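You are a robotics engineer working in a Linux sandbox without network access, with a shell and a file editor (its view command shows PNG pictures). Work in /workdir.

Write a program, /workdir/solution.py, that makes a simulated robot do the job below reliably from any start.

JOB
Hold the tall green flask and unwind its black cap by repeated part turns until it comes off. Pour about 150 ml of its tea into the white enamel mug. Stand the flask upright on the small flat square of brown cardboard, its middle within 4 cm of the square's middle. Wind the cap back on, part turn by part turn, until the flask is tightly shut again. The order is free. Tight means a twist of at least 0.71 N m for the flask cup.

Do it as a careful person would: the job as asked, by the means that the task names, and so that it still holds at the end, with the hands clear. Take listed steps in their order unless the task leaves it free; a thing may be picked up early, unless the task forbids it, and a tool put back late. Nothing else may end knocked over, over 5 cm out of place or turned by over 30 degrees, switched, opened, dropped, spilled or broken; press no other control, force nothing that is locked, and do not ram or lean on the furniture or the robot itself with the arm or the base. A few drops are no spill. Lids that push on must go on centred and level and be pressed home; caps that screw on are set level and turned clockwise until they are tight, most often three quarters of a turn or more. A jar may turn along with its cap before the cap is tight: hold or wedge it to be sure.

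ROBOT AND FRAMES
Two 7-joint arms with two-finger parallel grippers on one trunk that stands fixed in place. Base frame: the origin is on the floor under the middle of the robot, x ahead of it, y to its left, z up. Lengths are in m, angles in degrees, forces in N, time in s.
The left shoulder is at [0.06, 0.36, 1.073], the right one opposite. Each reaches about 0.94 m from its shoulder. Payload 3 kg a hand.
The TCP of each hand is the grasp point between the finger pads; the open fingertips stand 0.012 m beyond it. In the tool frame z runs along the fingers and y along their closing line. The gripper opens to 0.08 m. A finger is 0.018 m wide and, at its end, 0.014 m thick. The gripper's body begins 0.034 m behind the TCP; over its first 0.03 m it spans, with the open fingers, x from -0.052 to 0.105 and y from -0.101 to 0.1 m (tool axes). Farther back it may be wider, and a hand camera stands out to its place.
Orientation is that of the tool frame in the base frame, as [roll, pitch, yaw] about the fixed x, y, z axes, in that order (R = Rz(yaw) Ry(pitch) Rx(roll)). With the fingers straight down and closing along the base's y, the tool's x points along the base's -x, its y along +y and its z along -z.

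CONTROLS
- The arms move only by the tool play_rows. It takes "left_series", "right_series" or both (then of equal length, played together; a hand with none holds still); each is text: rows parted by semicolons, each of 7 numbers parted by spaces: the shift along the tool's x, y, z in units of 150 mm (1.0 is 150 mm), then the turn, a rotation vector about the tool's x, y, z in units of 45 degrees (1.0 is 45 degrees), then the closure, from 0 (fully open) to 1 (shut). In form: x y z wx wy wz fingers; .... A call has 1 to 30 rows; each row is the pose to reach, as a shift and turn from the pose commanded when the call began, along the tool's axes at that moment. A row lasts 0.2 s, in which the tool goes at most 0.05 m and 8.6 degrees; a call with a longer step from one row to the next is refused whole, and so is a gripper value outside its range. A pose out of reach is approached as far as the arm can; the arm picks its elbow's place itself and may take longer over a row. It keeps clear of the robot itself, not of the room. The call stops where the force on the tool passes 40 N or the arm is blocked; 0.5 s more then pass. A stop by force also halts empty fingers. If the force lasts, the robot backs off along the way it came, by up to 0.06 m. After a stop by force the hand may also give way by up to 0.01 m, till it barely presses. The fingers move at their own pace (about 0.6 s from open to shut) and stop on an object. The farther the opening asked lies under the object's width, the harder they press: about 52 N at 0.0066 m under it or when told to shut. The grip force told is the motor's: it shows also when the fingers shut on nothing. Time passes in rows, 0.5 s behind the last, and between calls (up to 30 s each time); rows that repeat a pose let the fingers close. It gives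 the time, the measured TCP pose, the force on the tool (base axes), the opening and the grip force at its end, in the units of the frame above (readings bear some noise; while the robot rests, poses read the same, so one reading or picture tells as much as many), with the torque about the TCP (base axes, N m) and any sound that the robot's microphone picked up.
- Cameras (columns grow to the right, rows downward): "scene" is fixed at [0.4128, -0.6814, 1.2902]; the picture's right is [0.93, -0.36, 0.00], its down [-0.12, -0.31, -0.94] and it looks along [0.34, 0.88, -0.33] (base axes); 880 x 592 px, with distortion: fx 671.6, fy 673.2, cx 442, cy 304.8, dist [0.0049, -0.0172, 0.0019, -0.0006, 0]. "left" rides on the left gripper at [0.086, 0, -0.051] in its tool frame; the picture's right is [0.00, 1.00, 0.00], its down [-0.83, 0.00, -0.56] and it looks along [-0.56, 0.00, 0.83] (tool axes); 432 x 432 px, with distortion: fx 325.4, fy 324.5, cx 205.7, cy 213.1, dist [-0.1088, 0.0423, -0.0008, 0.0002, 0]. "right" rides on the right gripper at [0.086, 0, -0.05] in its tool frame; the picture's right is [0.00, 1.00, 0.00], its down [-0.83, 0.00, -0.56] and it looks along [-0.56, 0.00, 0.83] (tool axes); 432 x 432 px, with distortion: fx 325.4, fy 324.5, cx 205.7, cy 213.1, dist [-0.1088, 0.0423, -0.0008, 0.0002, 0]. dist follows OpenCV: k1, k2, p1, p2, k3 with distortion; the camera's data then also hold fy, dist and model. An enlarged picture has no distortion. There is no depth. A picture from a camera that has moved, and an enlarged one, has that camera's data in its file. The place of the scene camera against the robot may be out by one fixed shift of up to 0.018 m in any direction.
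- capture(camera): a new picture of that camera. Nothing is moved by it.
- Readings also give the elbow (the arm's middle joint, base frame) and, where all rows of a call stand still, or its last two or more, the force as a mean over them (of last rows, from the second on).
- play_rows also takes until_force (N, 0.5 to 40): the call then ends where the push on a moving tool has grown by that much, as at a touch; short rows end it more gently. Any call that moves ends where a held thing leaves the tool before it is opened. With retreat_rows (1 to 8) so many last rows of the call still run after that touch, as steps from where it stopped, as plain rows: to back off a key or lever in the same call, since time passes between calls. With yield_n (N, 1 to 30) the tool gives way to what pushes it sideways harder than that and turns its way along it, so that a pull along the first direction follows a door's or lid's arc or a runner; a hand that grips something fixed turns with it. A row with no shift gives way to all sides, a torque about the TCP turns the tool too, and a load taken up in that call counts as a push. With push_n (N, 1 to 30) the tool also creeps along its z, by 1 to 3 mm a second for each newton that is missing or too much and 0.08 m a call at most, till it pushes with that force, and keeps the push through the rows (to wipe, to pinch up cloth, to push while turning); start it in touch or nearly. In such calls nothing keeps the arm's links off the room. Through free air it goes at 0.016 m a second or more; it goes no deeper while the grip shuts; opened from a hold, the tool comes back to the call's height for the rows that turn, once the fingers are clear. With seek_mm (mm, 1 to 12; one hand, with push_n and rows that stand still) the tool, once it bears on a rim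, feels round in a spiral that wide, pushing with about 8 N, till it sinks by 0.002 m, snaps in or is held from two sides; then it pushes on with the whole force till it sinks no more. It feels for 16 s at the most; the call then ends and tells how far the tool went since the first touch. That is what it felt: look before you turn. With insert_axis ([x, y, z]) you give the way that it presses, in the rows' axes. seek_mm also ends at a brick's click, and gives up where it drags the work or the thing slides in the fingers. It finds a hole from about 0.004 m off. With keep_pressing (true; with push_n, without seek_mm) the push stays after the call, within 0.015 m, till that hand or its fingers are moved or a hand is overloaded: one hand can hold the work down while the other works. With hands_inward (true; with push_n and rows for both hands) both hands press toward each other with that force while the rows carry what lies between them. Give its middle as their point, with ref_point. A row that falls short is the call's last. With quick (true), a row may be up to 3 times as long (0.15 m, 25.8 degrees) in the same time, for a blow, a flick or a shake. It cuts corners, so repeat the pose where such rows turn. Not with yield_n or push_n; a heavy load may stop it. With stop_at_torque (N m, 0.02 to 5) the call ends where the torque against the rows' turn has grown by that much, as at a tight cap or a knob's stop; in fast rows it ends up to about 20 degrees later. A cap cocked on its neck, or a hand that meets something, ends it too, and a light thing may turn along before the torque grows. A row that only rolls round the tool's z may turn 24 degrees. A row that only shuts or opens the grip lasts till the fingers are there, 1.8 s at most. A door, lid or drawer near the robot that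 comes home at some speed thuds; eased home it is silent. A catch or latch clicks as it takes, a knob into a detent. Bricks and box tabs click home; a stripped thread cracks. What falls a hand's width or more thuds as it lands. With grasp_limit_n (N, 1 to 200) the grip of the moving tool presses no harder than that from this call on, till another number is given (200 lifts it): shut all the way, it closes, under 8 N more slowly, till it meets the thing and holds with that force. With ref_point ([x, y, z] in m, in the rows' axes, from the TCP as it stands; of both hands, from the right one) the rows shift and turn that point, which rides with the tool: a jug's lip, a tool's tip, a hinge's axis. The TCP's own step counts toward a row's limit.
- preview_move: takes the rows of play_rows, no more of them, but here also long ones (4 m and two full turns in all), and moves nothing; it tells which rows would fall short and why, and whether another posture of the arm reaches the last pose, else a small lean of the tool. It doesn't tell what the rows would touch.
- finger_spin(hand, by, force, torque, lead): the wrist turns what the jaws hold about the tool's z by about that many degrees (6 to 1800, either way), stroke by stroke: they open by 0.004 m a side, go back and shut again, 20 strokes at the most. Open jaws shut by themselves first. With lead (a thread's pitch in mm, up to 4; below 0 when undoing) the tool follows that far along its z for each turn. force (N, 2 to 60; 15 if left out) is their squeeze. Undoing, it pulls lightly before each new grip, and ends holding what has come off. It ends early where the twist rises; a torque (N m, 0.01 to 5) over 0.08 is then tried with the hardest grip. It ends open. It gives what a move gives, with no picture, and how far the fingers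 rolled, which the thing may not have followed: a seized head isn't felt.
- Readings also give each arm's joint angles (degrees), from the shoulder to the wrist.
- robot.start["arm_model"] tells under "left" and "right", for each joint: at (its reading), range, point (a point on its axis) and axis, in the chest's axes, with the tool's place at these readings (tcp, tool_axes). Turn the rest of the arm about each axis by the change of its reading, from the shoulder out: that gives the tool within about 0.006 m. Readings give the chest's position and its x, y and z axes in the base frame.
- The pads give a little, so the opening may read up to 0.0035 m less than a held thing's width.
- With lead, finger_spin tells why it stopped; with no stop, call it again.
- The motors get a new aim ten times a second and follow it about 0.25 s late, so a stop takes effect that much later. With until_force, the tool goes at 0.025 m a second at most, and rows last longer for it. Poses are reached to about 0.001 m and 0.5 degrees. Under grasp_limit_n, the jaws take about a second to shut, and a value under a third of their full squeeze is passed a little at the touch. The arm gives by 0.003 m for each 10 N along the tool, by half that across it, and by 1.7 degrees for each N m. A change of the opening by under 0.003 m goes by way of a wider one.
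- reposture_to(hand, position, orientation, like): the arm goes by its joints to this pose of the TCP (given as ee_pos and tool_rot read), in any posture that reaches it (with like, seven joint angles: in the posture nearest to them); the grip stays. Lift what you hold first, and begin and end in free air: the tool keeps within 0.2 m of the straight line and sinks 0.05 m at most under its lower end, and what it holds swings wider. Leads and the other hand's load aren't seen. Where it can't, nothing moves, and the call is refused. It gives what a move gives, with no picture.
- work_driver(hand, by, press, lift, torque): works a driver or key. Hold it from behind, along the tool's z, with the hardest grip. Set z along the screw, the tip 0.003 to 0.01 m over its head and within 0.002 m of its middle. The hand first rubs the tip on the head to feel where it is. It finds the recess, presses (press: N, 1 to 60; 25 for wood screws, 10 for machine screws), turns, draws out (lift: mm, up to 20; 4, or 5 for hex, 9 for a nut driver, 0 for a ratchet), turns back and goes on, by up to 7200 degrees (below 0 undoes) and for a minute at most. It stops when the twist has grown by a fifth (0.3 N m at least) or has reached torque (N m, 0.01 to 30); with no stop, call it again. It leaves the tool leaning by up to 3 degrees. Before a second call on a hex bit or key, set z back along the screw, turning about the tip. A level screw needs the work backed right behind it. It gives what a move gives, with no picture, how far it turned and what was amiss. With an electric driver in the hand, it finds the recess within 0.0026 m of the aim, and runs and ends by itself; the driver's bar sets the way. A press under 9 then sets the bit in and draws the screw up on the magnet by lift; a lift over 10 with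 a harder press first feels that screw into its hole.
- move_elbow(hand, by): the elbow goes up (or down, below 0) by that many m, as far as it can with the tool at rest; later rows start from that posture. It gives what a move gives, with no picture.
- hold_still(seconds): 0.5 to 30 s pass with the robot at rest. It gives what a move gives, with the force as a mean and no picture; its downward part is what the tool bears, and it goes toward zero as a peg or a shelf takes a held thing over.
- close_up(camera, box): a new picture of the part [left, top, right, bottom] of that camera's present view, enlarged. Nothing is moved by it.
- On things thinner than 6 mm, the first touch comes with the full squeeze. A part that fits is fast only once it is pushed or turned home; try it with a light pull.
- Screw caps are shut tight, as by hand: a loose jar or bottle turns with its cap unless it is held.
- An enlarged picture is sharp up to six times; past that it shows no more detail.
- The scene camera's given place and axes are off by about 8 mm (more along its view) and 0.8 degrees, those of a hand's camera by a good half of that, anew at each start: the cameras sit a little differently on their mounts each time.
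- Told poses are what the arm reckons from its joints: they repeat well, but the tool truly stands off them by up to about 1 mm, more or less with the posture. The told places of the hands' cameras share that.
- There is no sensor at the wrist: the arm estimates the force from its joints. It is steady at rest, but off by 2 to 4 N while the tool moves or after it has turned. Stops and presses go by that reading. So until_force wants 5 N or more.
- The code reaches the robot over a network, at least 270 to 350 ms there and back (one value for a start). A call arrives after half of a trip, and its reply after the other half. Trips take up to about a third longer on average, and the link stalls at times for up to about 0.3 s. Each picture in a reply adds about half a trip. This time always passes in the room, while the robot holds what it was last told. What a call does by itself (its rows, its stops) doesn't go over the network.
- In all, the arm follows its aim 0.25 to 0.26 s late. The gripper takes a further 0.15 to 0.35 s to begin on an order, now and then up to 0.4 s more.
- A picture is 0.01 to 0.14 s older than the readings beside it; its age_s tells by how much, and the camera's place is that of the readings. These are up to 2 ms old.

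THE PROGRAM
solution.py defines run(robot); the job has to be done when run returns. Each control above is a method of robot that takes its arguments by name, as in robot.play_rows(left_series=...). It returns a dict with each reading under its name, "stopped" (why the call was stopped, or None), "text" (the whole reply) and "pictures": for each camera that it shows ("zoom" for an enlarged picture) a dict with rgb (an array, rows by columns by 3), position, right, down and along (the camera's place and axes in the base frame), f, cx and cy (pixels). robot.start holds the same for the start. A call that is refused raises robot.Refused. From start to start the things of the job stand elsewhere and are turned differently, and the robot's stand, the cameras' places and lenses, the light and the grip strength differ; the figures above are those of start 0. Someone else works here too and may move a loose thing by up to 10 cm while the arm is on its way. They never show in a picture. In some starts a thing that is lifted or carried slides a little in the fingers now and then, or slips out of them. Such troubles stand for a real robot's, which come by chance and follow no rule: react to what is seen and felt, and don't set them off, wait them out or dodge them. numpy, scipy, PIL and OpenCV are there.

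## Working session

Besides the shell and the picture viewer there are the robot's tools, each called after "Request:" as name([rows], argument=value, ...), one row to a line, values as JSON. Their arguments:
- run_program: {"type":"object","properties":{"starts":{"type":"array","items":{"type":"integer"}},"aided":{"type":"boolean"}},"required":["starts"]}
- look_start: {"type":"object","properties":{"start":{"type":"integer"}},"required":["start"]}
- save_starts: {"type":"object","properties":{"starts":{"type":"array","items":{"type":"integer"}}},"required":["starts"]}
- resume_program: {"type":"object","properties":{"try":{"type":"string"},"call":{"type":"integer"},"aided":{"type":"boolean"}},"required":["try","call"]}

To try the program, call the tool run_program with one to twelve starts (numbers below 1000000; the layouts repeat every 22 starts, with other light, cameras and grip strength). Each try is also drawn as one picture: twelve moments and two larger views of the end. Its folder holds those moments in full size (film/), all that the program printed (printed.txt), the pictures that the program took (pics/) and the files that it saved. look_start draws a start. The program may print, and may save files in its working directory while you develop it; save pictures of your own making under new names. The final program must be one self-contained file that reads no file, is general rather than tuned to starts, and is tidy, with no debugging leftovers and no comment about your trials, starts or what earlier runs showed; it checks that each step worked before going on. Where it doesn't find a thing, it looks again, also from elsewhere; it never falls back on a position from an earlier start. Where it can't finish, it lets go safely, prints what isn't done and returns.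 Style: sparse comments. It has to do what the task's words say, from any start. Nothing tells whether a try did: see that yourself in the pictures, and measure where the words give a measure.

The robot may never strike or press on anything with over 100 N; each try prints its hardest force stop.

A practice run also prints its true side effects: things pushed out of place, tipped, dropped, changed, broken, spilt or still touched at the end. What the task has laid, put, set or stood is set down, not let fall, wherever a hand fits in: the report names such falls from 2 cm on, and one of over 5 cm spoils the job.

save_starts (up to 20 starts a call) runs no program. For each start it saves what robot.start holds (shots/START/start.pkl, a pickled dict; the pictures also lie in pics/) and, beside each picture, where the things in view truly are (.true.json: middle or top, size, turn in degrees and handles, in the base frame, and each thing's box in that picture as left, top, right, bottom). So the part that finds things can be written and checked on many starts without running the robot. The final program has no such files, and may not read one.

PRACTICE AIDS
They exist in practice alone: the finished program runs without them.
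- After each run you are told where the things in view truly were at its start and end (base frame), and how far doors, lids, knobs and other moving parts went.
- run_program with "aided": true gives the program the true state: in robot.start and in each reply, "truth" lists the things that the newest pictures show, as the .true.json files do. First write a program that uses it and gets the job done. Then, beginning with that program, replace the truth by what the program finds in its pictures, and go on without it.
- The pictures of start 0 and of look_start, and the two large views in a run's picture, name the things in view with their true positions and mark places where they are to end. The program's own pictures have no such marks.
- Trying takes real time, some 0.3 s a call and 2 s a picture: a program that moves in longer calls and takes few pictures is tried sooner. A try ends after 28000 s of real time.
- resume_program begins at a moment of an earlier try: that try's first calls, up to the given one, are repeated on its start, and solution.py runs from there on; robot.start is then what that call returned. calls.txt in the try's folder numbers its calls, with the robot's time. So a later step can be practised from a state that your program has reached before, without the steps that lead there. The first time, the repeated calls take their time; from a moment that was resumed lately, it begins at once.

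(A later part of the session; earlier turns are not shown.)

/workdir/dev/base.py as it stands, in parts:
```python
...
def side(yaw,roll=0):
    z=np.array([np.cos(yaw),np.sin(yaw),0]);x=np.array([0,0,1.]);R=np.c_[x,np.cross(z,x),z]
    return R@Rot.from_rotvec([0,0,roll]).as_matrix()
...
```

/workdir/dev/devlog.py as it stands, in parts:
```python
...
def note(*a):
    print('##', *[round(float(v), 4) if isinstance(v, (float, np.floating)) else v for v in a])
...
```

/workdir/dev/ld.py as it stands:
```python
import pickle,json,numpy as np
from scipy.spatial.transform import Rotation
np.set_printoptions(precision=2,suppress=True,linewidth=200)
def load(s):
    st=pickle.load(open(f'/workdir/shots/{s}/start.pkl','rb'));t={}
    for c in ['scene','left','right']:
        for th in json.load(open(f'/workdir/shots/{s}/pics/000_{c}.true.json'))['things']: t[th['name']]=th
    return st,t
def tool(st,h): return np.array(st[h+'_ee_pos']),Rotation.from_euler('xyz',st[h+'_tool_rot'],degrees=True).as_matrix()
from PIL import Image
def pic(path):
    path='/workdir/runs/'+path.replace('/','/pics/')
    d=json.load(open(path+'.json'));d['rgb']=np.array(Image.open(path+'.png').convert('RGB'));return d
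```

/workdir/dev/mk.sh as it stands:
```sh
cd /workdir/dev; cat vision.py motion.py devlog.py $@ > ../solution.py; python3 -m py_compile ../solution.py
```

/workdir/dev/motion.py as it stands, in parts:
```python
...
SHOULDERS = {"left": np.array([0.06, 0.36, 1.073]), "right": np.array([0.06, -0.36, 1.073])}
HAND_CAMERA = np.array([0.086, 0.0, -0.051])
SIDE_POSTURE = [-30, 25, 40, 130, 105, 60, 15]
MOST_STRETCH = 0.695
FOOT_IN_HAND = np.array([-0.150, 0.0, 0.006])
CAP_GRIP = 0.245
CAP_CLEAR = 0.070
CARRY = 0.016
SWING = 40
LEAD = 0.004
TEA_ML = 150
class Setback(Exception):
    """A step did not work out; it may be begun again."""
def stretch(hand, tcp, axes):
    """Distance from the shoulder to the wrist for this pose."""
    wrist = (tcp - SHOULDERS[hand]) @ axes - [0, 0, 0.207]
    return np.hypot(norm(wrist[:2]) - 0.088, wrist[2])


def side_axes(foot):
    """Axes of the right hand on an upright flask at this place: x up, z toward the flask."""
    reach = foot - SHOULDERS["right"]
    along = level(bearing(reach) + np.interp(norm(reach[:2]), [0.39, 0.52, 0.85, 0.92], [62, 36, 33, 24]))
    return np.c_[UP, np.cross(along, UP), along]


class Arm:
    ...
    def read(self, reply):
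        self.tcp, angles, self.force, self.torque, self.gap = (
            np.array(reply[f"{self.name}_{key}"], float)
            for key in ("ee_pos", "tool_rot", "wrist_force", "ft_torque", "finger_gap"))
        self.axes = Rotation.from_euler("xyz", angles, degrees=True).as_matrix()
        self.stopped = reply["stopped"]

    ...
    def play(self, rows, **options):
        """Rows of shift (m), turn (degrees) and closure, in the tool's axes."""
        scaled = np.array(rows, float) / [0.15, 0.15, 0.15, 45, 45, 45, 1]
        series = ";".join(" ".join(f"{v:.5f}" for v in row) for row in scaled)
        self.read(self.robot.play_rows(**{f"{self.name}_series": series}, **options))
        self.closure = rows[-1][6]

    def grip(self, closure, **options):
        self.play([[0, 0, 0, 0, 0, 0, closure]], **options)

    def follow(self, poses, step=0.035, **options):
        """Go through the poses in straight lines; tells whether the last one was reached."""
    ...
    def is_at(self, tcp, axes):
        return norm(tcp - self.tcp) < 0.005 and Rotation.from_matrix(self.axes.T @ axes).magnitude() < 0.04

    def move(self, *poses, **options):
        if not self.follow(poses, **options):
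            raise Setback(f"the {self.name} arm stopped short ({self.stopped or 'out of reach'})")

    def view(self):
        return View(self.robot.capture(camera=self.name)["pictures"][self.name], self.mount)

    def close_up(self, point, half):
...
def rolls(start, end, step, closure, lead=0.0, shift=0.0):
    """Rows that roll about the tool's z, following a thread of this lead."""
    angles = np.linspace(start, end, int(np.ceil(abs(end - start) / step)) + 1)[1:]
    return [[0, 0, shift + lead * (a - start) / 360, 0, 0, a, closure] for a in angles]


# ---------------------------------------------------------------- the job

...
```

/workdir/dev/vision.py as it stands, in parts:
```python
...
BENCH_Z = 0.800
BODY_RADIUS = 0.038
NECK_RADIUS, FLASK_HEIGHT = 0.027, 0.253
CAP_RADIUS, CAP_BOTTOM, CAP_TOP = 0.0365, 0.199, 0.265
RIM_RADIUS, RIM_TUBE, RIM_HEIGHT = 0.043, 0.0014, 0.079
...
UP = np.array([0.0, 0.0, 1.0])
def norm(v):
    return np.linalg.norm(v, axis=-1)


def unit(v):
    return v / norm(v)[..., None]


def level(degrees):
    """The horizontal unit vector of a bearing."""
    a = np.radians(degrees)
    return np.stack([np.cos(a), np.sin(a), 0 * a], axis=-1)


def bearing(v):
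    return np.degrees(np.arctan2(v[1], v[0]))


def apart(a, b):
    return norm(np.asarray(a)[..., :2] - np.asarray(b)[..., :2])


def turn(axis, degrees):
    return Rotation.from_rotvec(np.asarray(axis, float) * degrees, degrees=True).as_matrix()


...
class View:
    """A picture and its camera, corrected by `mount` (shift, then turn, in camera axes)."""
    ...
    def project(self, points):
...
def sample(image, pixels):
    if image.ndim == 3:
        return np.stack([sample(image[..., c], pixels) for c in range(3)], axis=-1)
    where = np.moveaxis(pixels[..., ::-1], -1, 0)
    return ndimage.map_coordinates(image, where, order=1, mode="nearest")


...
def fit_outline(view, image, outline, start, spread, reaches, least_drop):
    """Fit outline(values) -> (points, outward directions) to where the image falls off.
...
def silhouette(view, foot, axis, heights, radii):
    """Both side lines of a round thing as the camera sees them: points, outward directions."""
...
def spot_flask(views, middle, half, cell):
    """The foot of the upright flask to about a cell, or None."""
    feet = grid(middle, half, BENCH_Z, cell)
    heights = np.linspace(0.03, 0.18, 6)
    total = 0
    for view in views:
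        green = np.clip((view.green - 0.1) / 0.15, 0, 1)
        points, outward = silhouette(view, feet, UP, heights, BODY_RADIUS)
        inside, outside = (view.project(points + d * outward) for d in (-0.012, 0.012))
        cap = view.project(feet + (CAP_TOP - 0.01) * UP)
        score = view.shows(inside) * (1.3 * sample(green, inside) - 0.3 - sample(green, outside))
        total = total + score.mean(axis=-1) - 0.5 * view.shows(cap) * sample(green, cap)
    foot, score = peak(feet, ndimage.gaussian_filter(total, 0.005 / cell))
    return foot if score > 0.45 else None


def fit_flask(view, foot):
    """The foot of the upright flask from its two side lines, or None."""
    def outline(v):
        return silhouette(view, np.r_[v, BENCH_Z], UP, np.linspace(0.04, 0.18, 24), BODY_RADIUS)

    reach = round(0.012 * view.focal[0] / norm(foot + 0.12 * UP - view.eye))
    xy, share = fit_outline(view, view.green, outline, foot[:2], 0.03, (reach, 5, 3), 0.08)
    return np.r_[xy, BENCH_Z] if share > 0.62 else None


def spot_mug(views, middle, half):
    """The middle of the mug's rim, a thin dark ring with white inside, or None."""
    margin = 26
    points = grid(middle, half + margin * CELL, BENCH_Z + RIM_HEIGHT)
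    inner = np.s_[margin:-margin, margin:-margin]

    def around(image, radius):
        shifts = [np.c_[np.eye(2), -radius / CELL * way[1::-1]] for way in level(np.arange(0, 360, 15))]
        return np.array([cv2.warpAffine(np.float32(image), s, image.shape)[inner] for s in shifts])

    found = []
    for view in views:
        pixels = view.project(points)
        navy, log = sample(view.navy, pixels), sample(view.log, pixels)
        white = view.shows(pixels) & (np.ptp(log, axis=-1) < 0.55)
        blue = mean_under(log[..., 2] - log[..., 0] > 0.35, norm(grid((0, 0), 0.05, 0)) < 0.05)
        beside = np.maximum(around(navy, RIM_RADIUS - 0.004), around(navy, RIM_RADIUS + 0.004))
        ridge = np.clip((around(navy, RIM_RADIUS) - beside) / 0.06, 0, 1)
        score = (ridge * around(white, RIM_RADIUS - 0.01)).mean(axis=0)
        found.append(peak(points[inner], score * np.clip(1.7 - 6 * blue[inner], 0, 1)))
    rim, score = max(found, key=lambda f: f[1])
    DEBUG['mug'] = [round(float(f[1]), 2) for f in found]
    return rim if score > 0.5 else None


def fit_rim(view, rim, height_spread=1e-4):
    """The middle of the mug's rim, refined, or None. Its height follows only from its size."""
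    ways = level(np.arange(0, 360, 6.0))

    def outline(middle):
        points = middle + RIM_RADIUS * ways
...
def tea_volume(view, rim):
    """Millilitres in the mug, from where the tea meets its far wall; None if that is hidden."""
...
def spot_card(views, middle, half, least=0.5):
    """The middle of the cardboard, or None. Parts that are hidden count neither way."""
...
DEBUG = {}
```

View /workdir/pics/a.png

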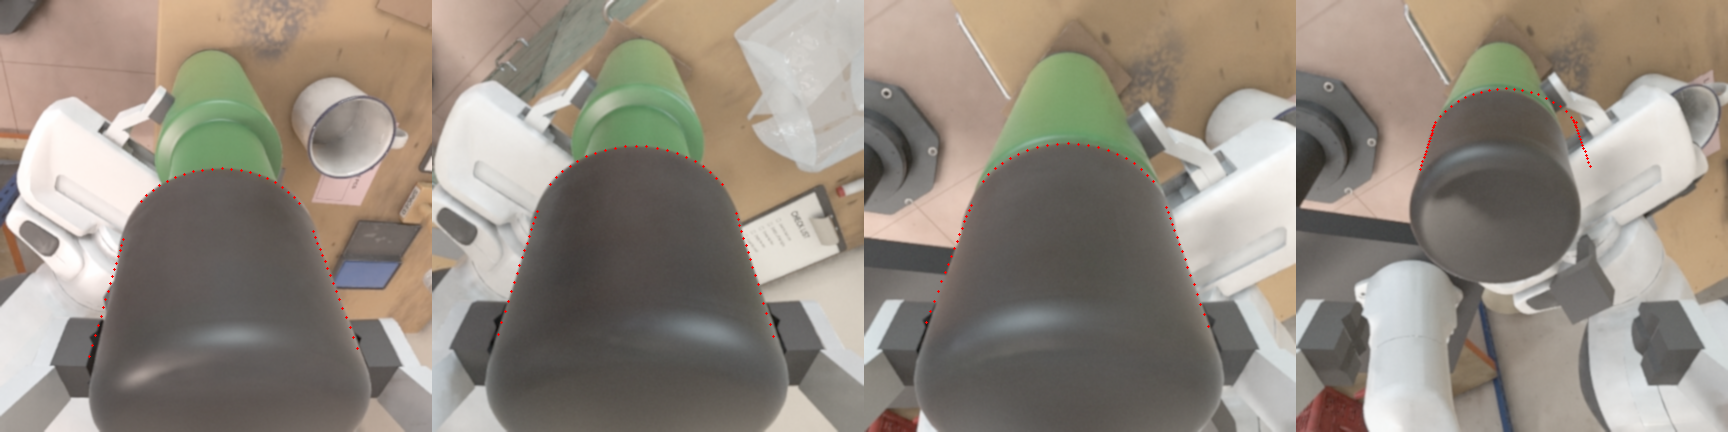

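```bash
cd /workdir/dev; python3 - <<'E'
s=open('vision.py').read()
a=s.index('def fit_flask'); b=s.index('def spot_mug')
s=s[:a]+'''def fit_flask(view, foot):
    """The foot and the axis of the standing flask from its two side lines, or None."""
    def place(v):
        axis = unit(np.r_[v[2:], 1])
        return np.r_[v[:2] - 0.13 * axis[:2], foot[2]], axis

    def outline(v):
        return silhouette(view, *place(v), np.linspace(0.04, 0.18, 24), BODY_RADIUS)

    reach = round(0.014 * view.focal[0] / norm(foot + 0.12 * UP - view.eye))
    values, share = fit_outline(view, view.green, outline, [*foot[:2], 0, 0], 0.03, (reach, 8, 3), 0.08)
    DEBUG['flask'] = np.degrees(values[2:]).round(1), share
    if norm(values[2:]) < 0.035:
        values, share = fit_outline(view, view.green, outline, [*values[:2], 0, 0],
                                    [0.03, 0.03, 1e-5, 1e-5], (5, 3), 0.08)
    return place(values) if share > 0.6 else None


def fit_held_cap(view, tcp, axes):
    """The middle of the held cap's opening and the cap's axes, in the tool frame, or None."""
    heights, ways = np.linspace(0.007, 0.055, 20), level(np.arange(-50, 51, 5))

    def outline(v):
        frame = axes @ turn([0, 1, 0], v[3])
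        opening = tcp + frame @ v[:3]
        points, outward = silhouette(view, opening, -frame[:, 2], heights, CAP_RADIUS - 0.04 * heights)
        arc = ways @ frame.T
        return np.vstack([points, opening + CAP_RADIUS * arc]), np.vstack([outward, arc])

    def contrast(v):
        points, outward = outline(np.array(v))
        outside, inside = (sample(image, view.project(points + d * outward)) for d in (0.003, -0.003))
        return np.clip(inside - outside, -0.5, 0.5).mean()

    image = -view.log[..., 1]
    start = max(((x, 0, z, tilt) for x in np.arange(-0.009, 0.01, 0.003)
                 for z in np.arange(0.034, 0.07, 0.005) for tilt in range(-24, 25, 6)), key=contrast)
    values, share = fit_outline(view, image, outline, start, [0.01, 0.003, 0.02, 10], (14, 6, 3), 0.2)
    DEBUG['cap'] = (values * [1e3, 1e3, 1e3, 1]).round(1), share
    frame = turn([0, 1, 0], values[3])
    return (frame @ values[:3], frame) if share > 0.4 else None


'''+s[b:]
s=s.replace("CAP_RADIUS, CAP_BOTTOM, CAP_TOP = 0.0365, 0.199, 0.265","CAP_RADIUS, CAP_HEIGHT, CAP_TOP = 0.037, 0.066, 0.265")
s=s.replace('''        cap = view.project(feet + (CAP_TOP - 0.01) * UP)
''','''        cap = view.project(feet + (CAP_TOP + 0.03) * UP)
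''')
open('vision.py','w').write(s)

s=open('motion.py').read()
s=s[:s.index('# ---------------------------------------------------------------- the job')]
s=s.replace("[-30, 25, 40, 130, 105, 60, 15]","[3, 10, -3, 130, 115, 65, 25]").replace("CAP_GRIP = 0.245","CAP_GRIP = 0.238")
open('arms.py','w').write(s)
E
cat > job.py <<'E'
# ---------------------------------------------------------------- the job

class Job:
    def __init__(self, robot):
        self.robot = robot
        self.left, self.right = Arm(robot, "left"), Arm(robot, "right")
        self.flask = self.rim = self.card = self.station = None
        self.poured, self.pour_angle, self.tipped = 0.0, 66.0, 0.0

    # Finding things

    def survey(self):
        views = [self.left.first_view, self.right.first_view]
        scene = View(self.robot.start["pictures"]["scene"])
        others = [(self.right, -0.05, -35), (self.left, -0.08, -35), (self.left, 0.1, 0), (self.right, 0.08, 20)]
        while True:
            self.flask = spot_flask(views[-3:] + [scene], (0.65, -0.15), 0.7, 0.01)
            if self.flask is not None:
                self.rim = spot_mug(views, self.flask, 0.33)
                self.card = spot_card(views, self.flask, 0.4)
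                if self.rim is not None and self.card is not None:
                    return
            if not others:
                raise Setback("the flask, the mug or the cardboard is not to be seen")
            arm, shift, angle = others.pop(0)
            arm.follow([(arm.first_pose[0] + [0, shift, 0], turn(UP, angle) @ arm.first_pose[1])])
            views.append(arm.view())

    def refresh(self, view):
        """Take note if this view shows the mug or the cardboard at a new place."""
        rim, card = spot_mug([view], self.rim, 0.13), spot_card([view], self.card, 0.22, 0.6)
        note('refresh', rim, DEBUG['mug'], card, DEBUG['card'])
        if rim is not None and apart(rim, self.rim) > 0.012:
            self.rim = rim
        if card is not None and apart(card, self.card) > 0.015:
            self.card = card

    def watch(self, target, side):
        """Point the left camera down at the target, past the cap, from about this side."""
        choices = []
        for off in range(-20, 100, 5):
            for steep in (52, 46):
                sight = -np.cos(np.radians(steep)) * level(side + off) - np.sin(np.radians(steep)) * UP
                eye = target + sight * (BENCH_Z + 0.41 - target[2]) / sight[2]
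                across = level(side + off - 90)
                axes = np.c_[across, np.cross(sight, across), sight] @ turn([0, 1, 0], 13)
                tcp = eye - axes @ HAND_CAMERA
                excess = max(stretch("left", tcp, axes) - 0.68, 0)
                choices.append((abs(off) + 2 * (52 - steep) + 5000 * excess, tcp, axes))
        self.swing_left(*min(choices, key=lambda c: c[0])[1:])

    def swing_left(self, tcp, axes):
        """Move the left hand in free air, turning the way its wrist has room for."""
        if self.left.is_at(tcp, axes):
            return
        now, then = ((bearing(a[:, 0]) + 90) % 360 for a in (self.left.axes, axes))
        halfway = (self.left.tcp + tcp) / 2, turn(UP, (then - now) / 2) @ self.left.axes
        self.left.move(*[halfway] * int(abs(then - now) > 150), (tcp, axes), step=0.045)

    # The flask

    def grasp_flask(self):
        """Close in on the flask from the side, looking anew at each stage, and grip it."""
        right = self.right
        axis, stages = UP, [(0.2, 0.16), (0.13, 0.04), (0.06, 0.0)]

        def behind(distance, above=0.0):
            axes = turn(np.cross(UP, axis), 57.3) @ side_axes(self.flask)
            return self.flask + axes @ (np.array([above, 0, -distance]) - FOOT_IN_HAND), axes

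        stage = 0 if right.axes[2, 2] < -0.5 else 1
        if stage == 0:
            right.reposture(*behind(*stages[0]), SIDE_POSTURE)
        for _ in range(10):
            view = right.view()
            found = fit_flask(view, self.flask)
            if found is None:
                rough = spot_flask([view], self.flask, 0.14, 0.005)
                found = None if rough is None else fit_flask(view, rough)
            note('flask', stage, found, DEBUG['flask'])
            self.refresh(view)
            if found is None:
                if stage == 0:
                    raise Setback("the flask is not where it was")
                stage -= 1
            else:
                shift = apart(found[0], self.flask)
                self.flask, axis = found if stage else (found[0] + 0.13 * found[1] * [1, 1, 0], UP)
                if stage == 2 and shift < 0.012:
                    break
                stage = 2 if stage and shift < 0.03 else 1
            tcp, axes = behind(*stages[stage])
            back = max((right.tcp - tcp) @ axes[:, 2], 0) * right.axes[:, 2]
            right.move((right.tcp - back, right.axes), (tcp, axes))
        else:
            raise Setback("the flask does not stay in place")
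        right.move(behind(0.05), behind(0.0), step=0.012)
        right.grip(1)
        if not right.holding:
            raise Setback("the fingers missed the flask")
        self.foot_in_hand = (self.flask - right.tcp) @ right.axes * [1, 0, 1]
        self.look_in_hand = right.view().green > 0.15

    def flask_is_firm(self):
        """Whether the flask still fills the same part of the holding hand's picture."""
        if not self.right.holding:
            return False
        change = ((self.right.view().green > 0.15) != self.look_in_hand)[150:].mean()
        note('firm', change)
        return change < 0.02

    def secure_flask(self):
        if not self.flask_is_firm():
            self.release_flask()
            self.grasp_flask()

    def release_flask(self):
        right = self.right
        if right.holding:
            self.tip(0)
            self.flask = np.r_[self.foot[:2], BENCH_Z]
            self.set_down(self.flask)
        if right.closure:
            right.grip(0)
            right.move((right.tcp - 0.085 * right.axes[:, 2], right.axes), step=0.012)

    @property
    def foot(self):
        return self.right.tcp + self.right.axes @ self.foot_in_hand

    def hand_pose(self, foot, axes):
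        return foot - axes @ self.foot_in_hand, axes

    def move_flask(self, *places, **options):
        self.right.move(*[self.hand_pose(*place) for place in places], **options)

    def carry(self, goal):
        """Carry the flask upright, just over the bench and round the mug."""
        start = self.foot
        first = bearing(start - self.rim)
        sweep = (bearing(goal - self.rim) - first + 180) % 360 - 180
        arc = self.rim + 0.125 * level(first + np.linspace(0, sweep, int(abs(sweep) / 35) + 2)[1:-1])
        feet = [np.r_[point[:2], BENCH_Z + CARRY] for point in (start, *arc, goal)]
        for leg in zip(feet, feet[1:]):
            self.move_flask(*[(foot, side_axes(foot)) for foot in leg], step=0.02)
            if not self.flask_is_firm():
                raise Setback("the flask slid in the fingers")

    def set_down(self, goal):
        right = self.right
        upright = side_axes(goal)
        if right.axes[2, 0] < 0.9995:
            self.move_flask((self.foot + 0.002 * UP, upright))
        for _ in range(3):
            right.follow([self.hand_pose(goal - 0.007 * UP, upright)], step=0.002, until_force=8)
            if not right.stopped or self.foot[2] < goal[2] + 0.005:
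                break

    def present_flask(self):
        """Rest the flask on the bench, leaning as far as the left hand needs to reach its top."""
        if apart(self.foot, self.station) > 0.012:
            self.carry(self.station)
        self.set_down(np.r_[self.foot[:2], self.station[2]])
        note('rest', self.station[2] - self.foot[2])
        self.foot_in_hand[0] += np.clip(self.station[2] - self.foot[2], -0.005, 0.005)
        foot, upright = self.foot, side_axes(self.station)
        hinge = level(bearing(SHOULDERS["left"] - foot) + 90)
        for lean in range(0, 25, 2):
            place = foot + 0.0007 * lean * UP, turn(hinge, lean) @ upright
            if stretch("left", *self.cap_pose(CAP_CLEAR, 0, *place)) < MOST_STRETCH:
                break
        note('lean', lean)
        if lean:
            self.move_flask(place)
        if not self.flask_is_firm():
            raise Setback("the flask slid in the fingers")
        return self.foot, self.right.axes

    # The cap

    @staticmethod
    def cap_pose(above, roll, foot, frame):
        """The left hand on the flask's axis, its camera turned away from the right hand."""
        axes = np.c_[frame[:, 2], frame[:, 1], -frame[:, 0]] @ turn(UP, roll)
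        return foot + (CAP_GRIP + above) * frame[:, 0], axes

    def regrip_rows(self, tcp, axes):
        """Rows that let go of the cap, roll back to this pose and grip again."""
        left = self.left
        roll = Rotation.from_matrix(left.axes.T @ axes).as_rotvec(degrees=True)[2]
        sink = (tcp - left.tcp) @ left.axes[:, 2]
        return [[0, 0, 0, 0, 0, 0, 0], *rolls(0, roll, 21, 0, shift=sink), [0, 0, sink, 0, 0, roll, 1]]

    def uncap(self):
        left = self.left
        self.secure_flask()
        own, card = (apart(spot, SHOULDERS["left"]) for spot in (self.flask, self.card))
        clear = apart(self.flask, self.card) > 0.1
        self.station = self.flask if clear and card > max(own, 0.78) else self.card
        place = self.present_flask()
        self.swing_left(*self.cap_pose(CAP_CLEAR, SWING, *place))
        left.move(self.cap_pose(0.045, SWING, *place))
        left.move(self.cap_pose(0, SWING, *place), until_force=10)
        left.grip(1, grasp_limit_n=200)
        if not left.holding:
            raise Setback("the fingers missed the cap")
        left.play(rolls(0, -12, 3, 1) + rolls(-12, -2 * SWING, 18, 1, LEAD))
        for _ in range(12):
            seat = left.tcp, left.axes
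            left.play([[0, 0, -0.005, 0, 0, 0, 1]] * 2)
            note('pull', (seat[0] - left.tcp) @ left.axes[:, 2])
            if (seat[0] - left.tcp) @ left.axes[:, 2] > 0.0033:
                break
            left.play([[0, 0, 0.005, 0, 0, 0, 1], [0, 0, 0.005, 0, 0, 0, 0]]
                      + rolls(0, 2 * SWING, 20, 0, shift=0.005) + [[0, 0, 0.005, 0, 0, 2 * SWING, 1]]
                      + rolls(2 * SWING, 0, 20, 1, LEAD, shift=0.005))
        else:
            raise Setback("the cap does not come off")
        self.seat = (seat[0] - place[0]) @ place[1], place[1].T @ seat[1]
        self.cap_in_hand = fit_held_cap(left.view(), left.tcp, left.axes)
        note('cap', DEBUG['cap'])
        left.move((seat[0] + (CAP_CLEAR - 0.004) * place[1][:, 0], seat[1]), until_force=15)
        if not left.holding:
            raise Setback("the cap slipped out")

    def held_cap_pose(self, tcp, axes):
        """The hand's pose that puts the cap where this one would, had it not slid in the fingers."""
        left = self.left
        if not left.holding:
            raise Setback("the cap slipped out")
        now = fit_held_cap(left.view(), left.tcp, left.axes)
        note('cap', DEBUG['cap'])
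        if now is None or self.cap_in_hand is None or norm(now[0] - self.cap_in_hand[0]) < 0.002:
            return tcp, axes
        turned = axes @ self.cap_in_hand[1] @ now[1].T
        return tcp + axes @ self.cap_in_hand[0] - turned @ now[0], turned

    def recap(self):
        left = self.left
        self.secure_flask()
        foot, frame = self.present_flask()
        seat, axes, axis = foot + frame @ self.seat[0], frame @ self.seat[1], frame[:, 0]
        lift = (CAP_CLEAR - 0.004) * axis
        for _ in range(2):
            home, turned = self.held_cap_pose(seat, axes)
            left.move((home + lift, turned))
        left.follow([(home - 0.003 * axis, turned)], step=0.004, until_force=8)
        note('seated', (left.tcp - home) @ axis)
        if (left.tcp - home) @ axis > 0.006:
            left.play([[0, 0, 0, 0, 0, 0, 1]] * 5, push_n=6, seek_mm=5)
            left.follow([(left.tcp - ((left.tcp - home) @ axis + 0.003) * axis, turned)], step=0.004, until_force=8)
            if (left.tcp - home) @ axis > 0.006:
                left.move((home + lift, turned))
                raise Setback("the cap does not go over the neck")
        left.grip(0)
        left.move((seat, axes))
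        left.grip(1)
        for _ in range(10):
            left.play(rolls(0, 2 * SWING, 14, 1), push_n=5, stop_at_torque=0.4, grasp_limit_n=18)
            if left.stopped:
                break
            left.play(self.regrip_rows(seat, axes), grasp_limit_n=200)
        else:
            raise Setback("the cap's thread does not take")
        left.play(self.regrip_rows(seat - 0.003 * axis, axes)[:-1], grasp_limit_n=200)
        left.play([[0, 0, 0, 0, 0, 3, 0]] * 4)
        slack = left.torque @ axis
        left.grip(1)
        for _ in range(30):
            left.play([[0, 0, 0, 0, 0, 1.5, 1]] * 3)
            twist = left.torque @ axis - slack
            note('twist', twist, slack)
            if twist > 1.2:
                break
        left.grip(0)
        left.move((seat + lift, left.axes))
        if twist < 1.0:
            raise Setback("the cap is not tight")

    # Pouring

    def pour_place(self, angle):
        """The flask tipped by this angle: as low as it clears the mug and the bench."""
        pivot = self.rim
        for _ in range(4):
            upright = side_axes(pivot)
            pivot = self.rim * [1, 1, 0] - 0.115 * upright[:, 1]
        frame = upright @ turn(UP, angle)
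        underside = [(x, BODY_RADIUS, 0) for x in np.linspace(0, 0.197, 20)]
        underside += [(x, NECK_RADIUS, 0) for x in np.linspace(0.2, FLASK_HEIGHT, 7)]
        hand = [(x, y, z) for x in (-0.022, 0, 0.022) for y, z in ((0.066, 0), (0.07, -0.034), (0.103, -0.034))]
        foot = pivot - 0.15 * frame[:, 0]
        hull = foot + np.vstack([underside, hand - self.foot_in_hand]) @ frame.T
        floor = BENCH_Z + np.interp(apart(hull, self.rim), [0.052, 0.075], [RIM_HEIGHT + 0.016, CARRY])
        return foot + (floor - hull[:, 2]).max() * UP, frame

    def tip(self, angle):
        if angle or self.tipped:
            angles = np.linspace(self.tipped, angle, int(abs(angle - self.tipped) / 7) + 2)[1:]
            self.tipped = angle
            self.move_flask(*map(self.pour_place, angles))

    def find_mug(self):
        for _ in range(4):
            self.watch(self.rim - 0.02 * UP, bearing(self.pour_place(0)[1][:, 2]) + 25)
            view = self.left.close_up(self.rim, 0.08)
            rim = spot_mug([view], self.rim, 0.03)
            rim = None if rim is None else fit_rim(view, rim, 0.002)
            note('mug', rim, DEBUG['mug'])
            if rim is not None:
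                self.rim = rim
                return
            rim = spot_mug([self.left.view()], self.rim, 0.15)
            if rim is not None:
                self.rim = rim
        raise Setback("the mug is not to be seen")

    def gauge(self):
        view = self.left.close_up(self.rim - 0.01 * UP, 0.065)
        rim = fit_rim(view, self.rim)
        if rim is None or apart(rim, self.rim) > 0.004:
            raise Setback("the mug is not where it was")
        volume = tea_volume(view, rim)
        note('tea', self.tipped, volume, DEBUG['tea'][:3], DEBUG['rim'])
        if volume is None:
            raise Setback("the tea's level is not to be seen")
        gain, self.poured = max(volume - self.poured, 0), volume
        return gain

    def pour(self):
        self.secure_flask()
        self.find_mug()
        self.carry(self.pour_place(0)[0])
        self.gauge()
        try:
            self.tip(self.pour_angle)
            if not self.flask_is_firm():
                raise Setback("the flask slid in the fingers")
            gain = self.gauge()
            while self.tipped < 100 and self.poured + 1.1 * gain < TEA_ML - 2:
                wanted = np.clip(0.4 * (TEA_ML - self.poured), 8, 30)
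                self.pour_angle = self.tipped
                self.tip(self.tipped + np.clip((wanted - 0.7 * gain) / 15, -1, 2))
                gain = self.gauge()
        finally:
            self.tip(0)
        self.gauge()
        print(f"The mug holds about {self.poured:.0f} ml.")
        if self.poured < TEA_ML - 12:
            raise Setback("too little tea is in the mug")

    # Putting the flask away

    def stand(self):
        right = self.right
        self.watch(self.card, bearing(side_axes(self.card)[:, 2]) + 40)
        self.refresh(self.left.view())
        self.secure_flask()
        if apart(self.foot, self.card) > 0.012:
            self.carry(self.card)
        self.release_flask()
        right.move((right.tcp - 0.06 * right.axes[:, 2] + 0.04 * UP, right.axes))
        views = [right.view(), self.left.view()]
        note('end', fit_flask(views[0], self.card), spot_card(views, self.card, 0.2, 0.1), DEBUG['card'])


def run(robot):
    job = Job(robot)
    for step in (job.survey, job.uncap, job.pour, job.recap, job.stand):
        note('STEP', step.__name__, job.flask, job.rim, job.card)
        for _ in range(4):
            try:
                step()
                break
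            except Setback as setback:
                print('SETBACK', setback)
                if job.left.closure and not job.left.holding:
                    job.left.grip(0); job.left.view(); robot.capture(camera='scene')
                    return
        else:
            return
E
python3 - <<'E'
s=open('/workdir/dev/arms.py').read()
s=s.replace('''    def view(self):''','''    def reposture(self, tcp, axes, like):
        angles = Rotation.from_matrix(axes).as_euler("xyz", degrees=True)
        self.read(self.robot.reposture_to(hand=self.name, position=tcp.tolist(),
                                          orientation=angles.tolist(), like=like))

    def view(self):''')
open('/workdir/dev/arms.py','w').write(s)
E
sed -i 's/motion.py/arms.py job.py/' mk.sh; rm motion.py; sh mk.sh
cat > t7.py <<'E'
from vision import *
from ld import *
import time
CAL=pickle.load(open('cal.pkl','rb'))
for s,n,tcp,rot,tr in[(17,'039',[0.6428,-0.1099,1.1173],[177.3,3.0,95.9],[2.4,0.5,12.5]),(17,'087',[0.749,0.0996,1.1563],[141.2,-10.3,1.5],0),(17,'094',[0.6404,-0.0967,1.1373],[175.8,4.4,96.6],0),(11,'039',[0.4187,-0.3356,1.1206],[176.0,11.7,97.5],[0.5,0,13.6]),(11,'022',[0.4249,-0.3486,1.0511],[168.3,-1.9,17.8],[2.1,0,13.3])]:
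    v=View(pic(f'012_start{s}/{n}_left'),CAL[s]['left']);R=Rotation.from_euler('xyz',rot,degrees=True).as_matrix();tcp=np.array(tcp)
    t=time.time();r=fit_held_cap(v,tcp,R);print(r[0]*1000,DEBUG['cap'],tr,time.time()-t)
for s,F in((11,[0.557,-0.5,0.8]),(17,[0.661,-0.12,0.8])):
    for n in('002','005','007'):
        v=View(pic(f'012_start{s}/{n}_right'),CAL[s]['right']);r=fit_flask(v,np.array(F)+[0.008,-0.005,0]);print(s,n,(r[0]-F)*1000,r[1],DEBUG['flask'],(spot_flask([v],F,0.14,0.005)-F)*1000)
m=lambda n:View(pic('012_start17/%s_right'%n)).green>0.15
print([(m('038')!=m(n))[150:].mean() for n in('046','092')])
bad=0
for s in range(40):
    st,t=load(s);V=[View(st['pictures'][h],CAL[s][h]) for h in CAL[s]]+[View(st['pictures']['scene'])]
    f=spot_flask(V,(0.65,-0.15),0.7,0.01);print(None if f is None else round(1000*apart(f,t['vacuum flask']['centre'])),end=' ')
E
python3 t7.py
```

```text
[ 3.26 -0.33 45.38] (array([ 4.6, -0.3, 45.3, -1.7]), np.float64(0.7540983606557377)) [2.4, 0.5, 12.5] 0.14047884941101074
[ 7.22 -1.46 39.11] (array([ 6.3, -1.5, 39.3,  1.3]), np.float64(0.4098360655737705)) 0 0.13864874839782715
[ 3.29 -0.73 44.69] (array([ 5.7, -0.7, 44.5, -3.1]), np.float64(0.7049180327868853)) 0 0.13773345947265625
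[ 4.61 -1.16 33.45] (array([ 12.5,  -1.2,  31.4, -13.8]), np.float64(0.6721311475409836)) [0.5, 0, 13.6] 0.14047503471374512
[ 3.51 -1.16 34.89] (array([ 11.5,  -1.2,  33.1, -13.5]), np.float64(0.6065573770491803)) [2.1, 0, 13.3] 0.13672471046447754
11 002 [7.5  2.58 0.  ] [ 0. -0.  1.] (array([ 0.7, -0.1]), np.float64(1.0)) [15. 10.  0.]
11 005 [2.74 0.71 0.  ] [ 0. -0.  1.] (array([ 0. , -0.4]), np.float64(0.9166666666666666)) [5. 5. 0.]
11 007 [ 0.42 -0.36  0.  ] [ 0. -0.  1.] (array([ 0.6, -0.1]), np.float64(0.9583333333333334)) [35. 15.  0.]
17 002 [2.14 8.15 0.  ] [ 0. -0.  1.] (array([ 0.3, -0.1]), np.float64(1.0)) [25. 50.  0.]
17 005 [0.61 2.73 0.  ] [ 0. -0.  1.] (array([ 0.4, -0. ]), np.float64(1.0)) [0. 5. 0.]
17 007 [0.36 0.53 0.  ] [ 0. -0.  1.] (array([ 0.3, -0.4]), np.float64(0.9791666666666666)) [ 5. 10.  0.]
[np.float64(0.0888330706593118), np.float64(0.13379957972156553)]
4 5 7 6 15 2 11 6 10 4 8 3 12 4 9 6 11 13 6 9 15 8 13 5 8 6 8 11 5 6 6 8 9 7 2 6 8 15 9 1 
```

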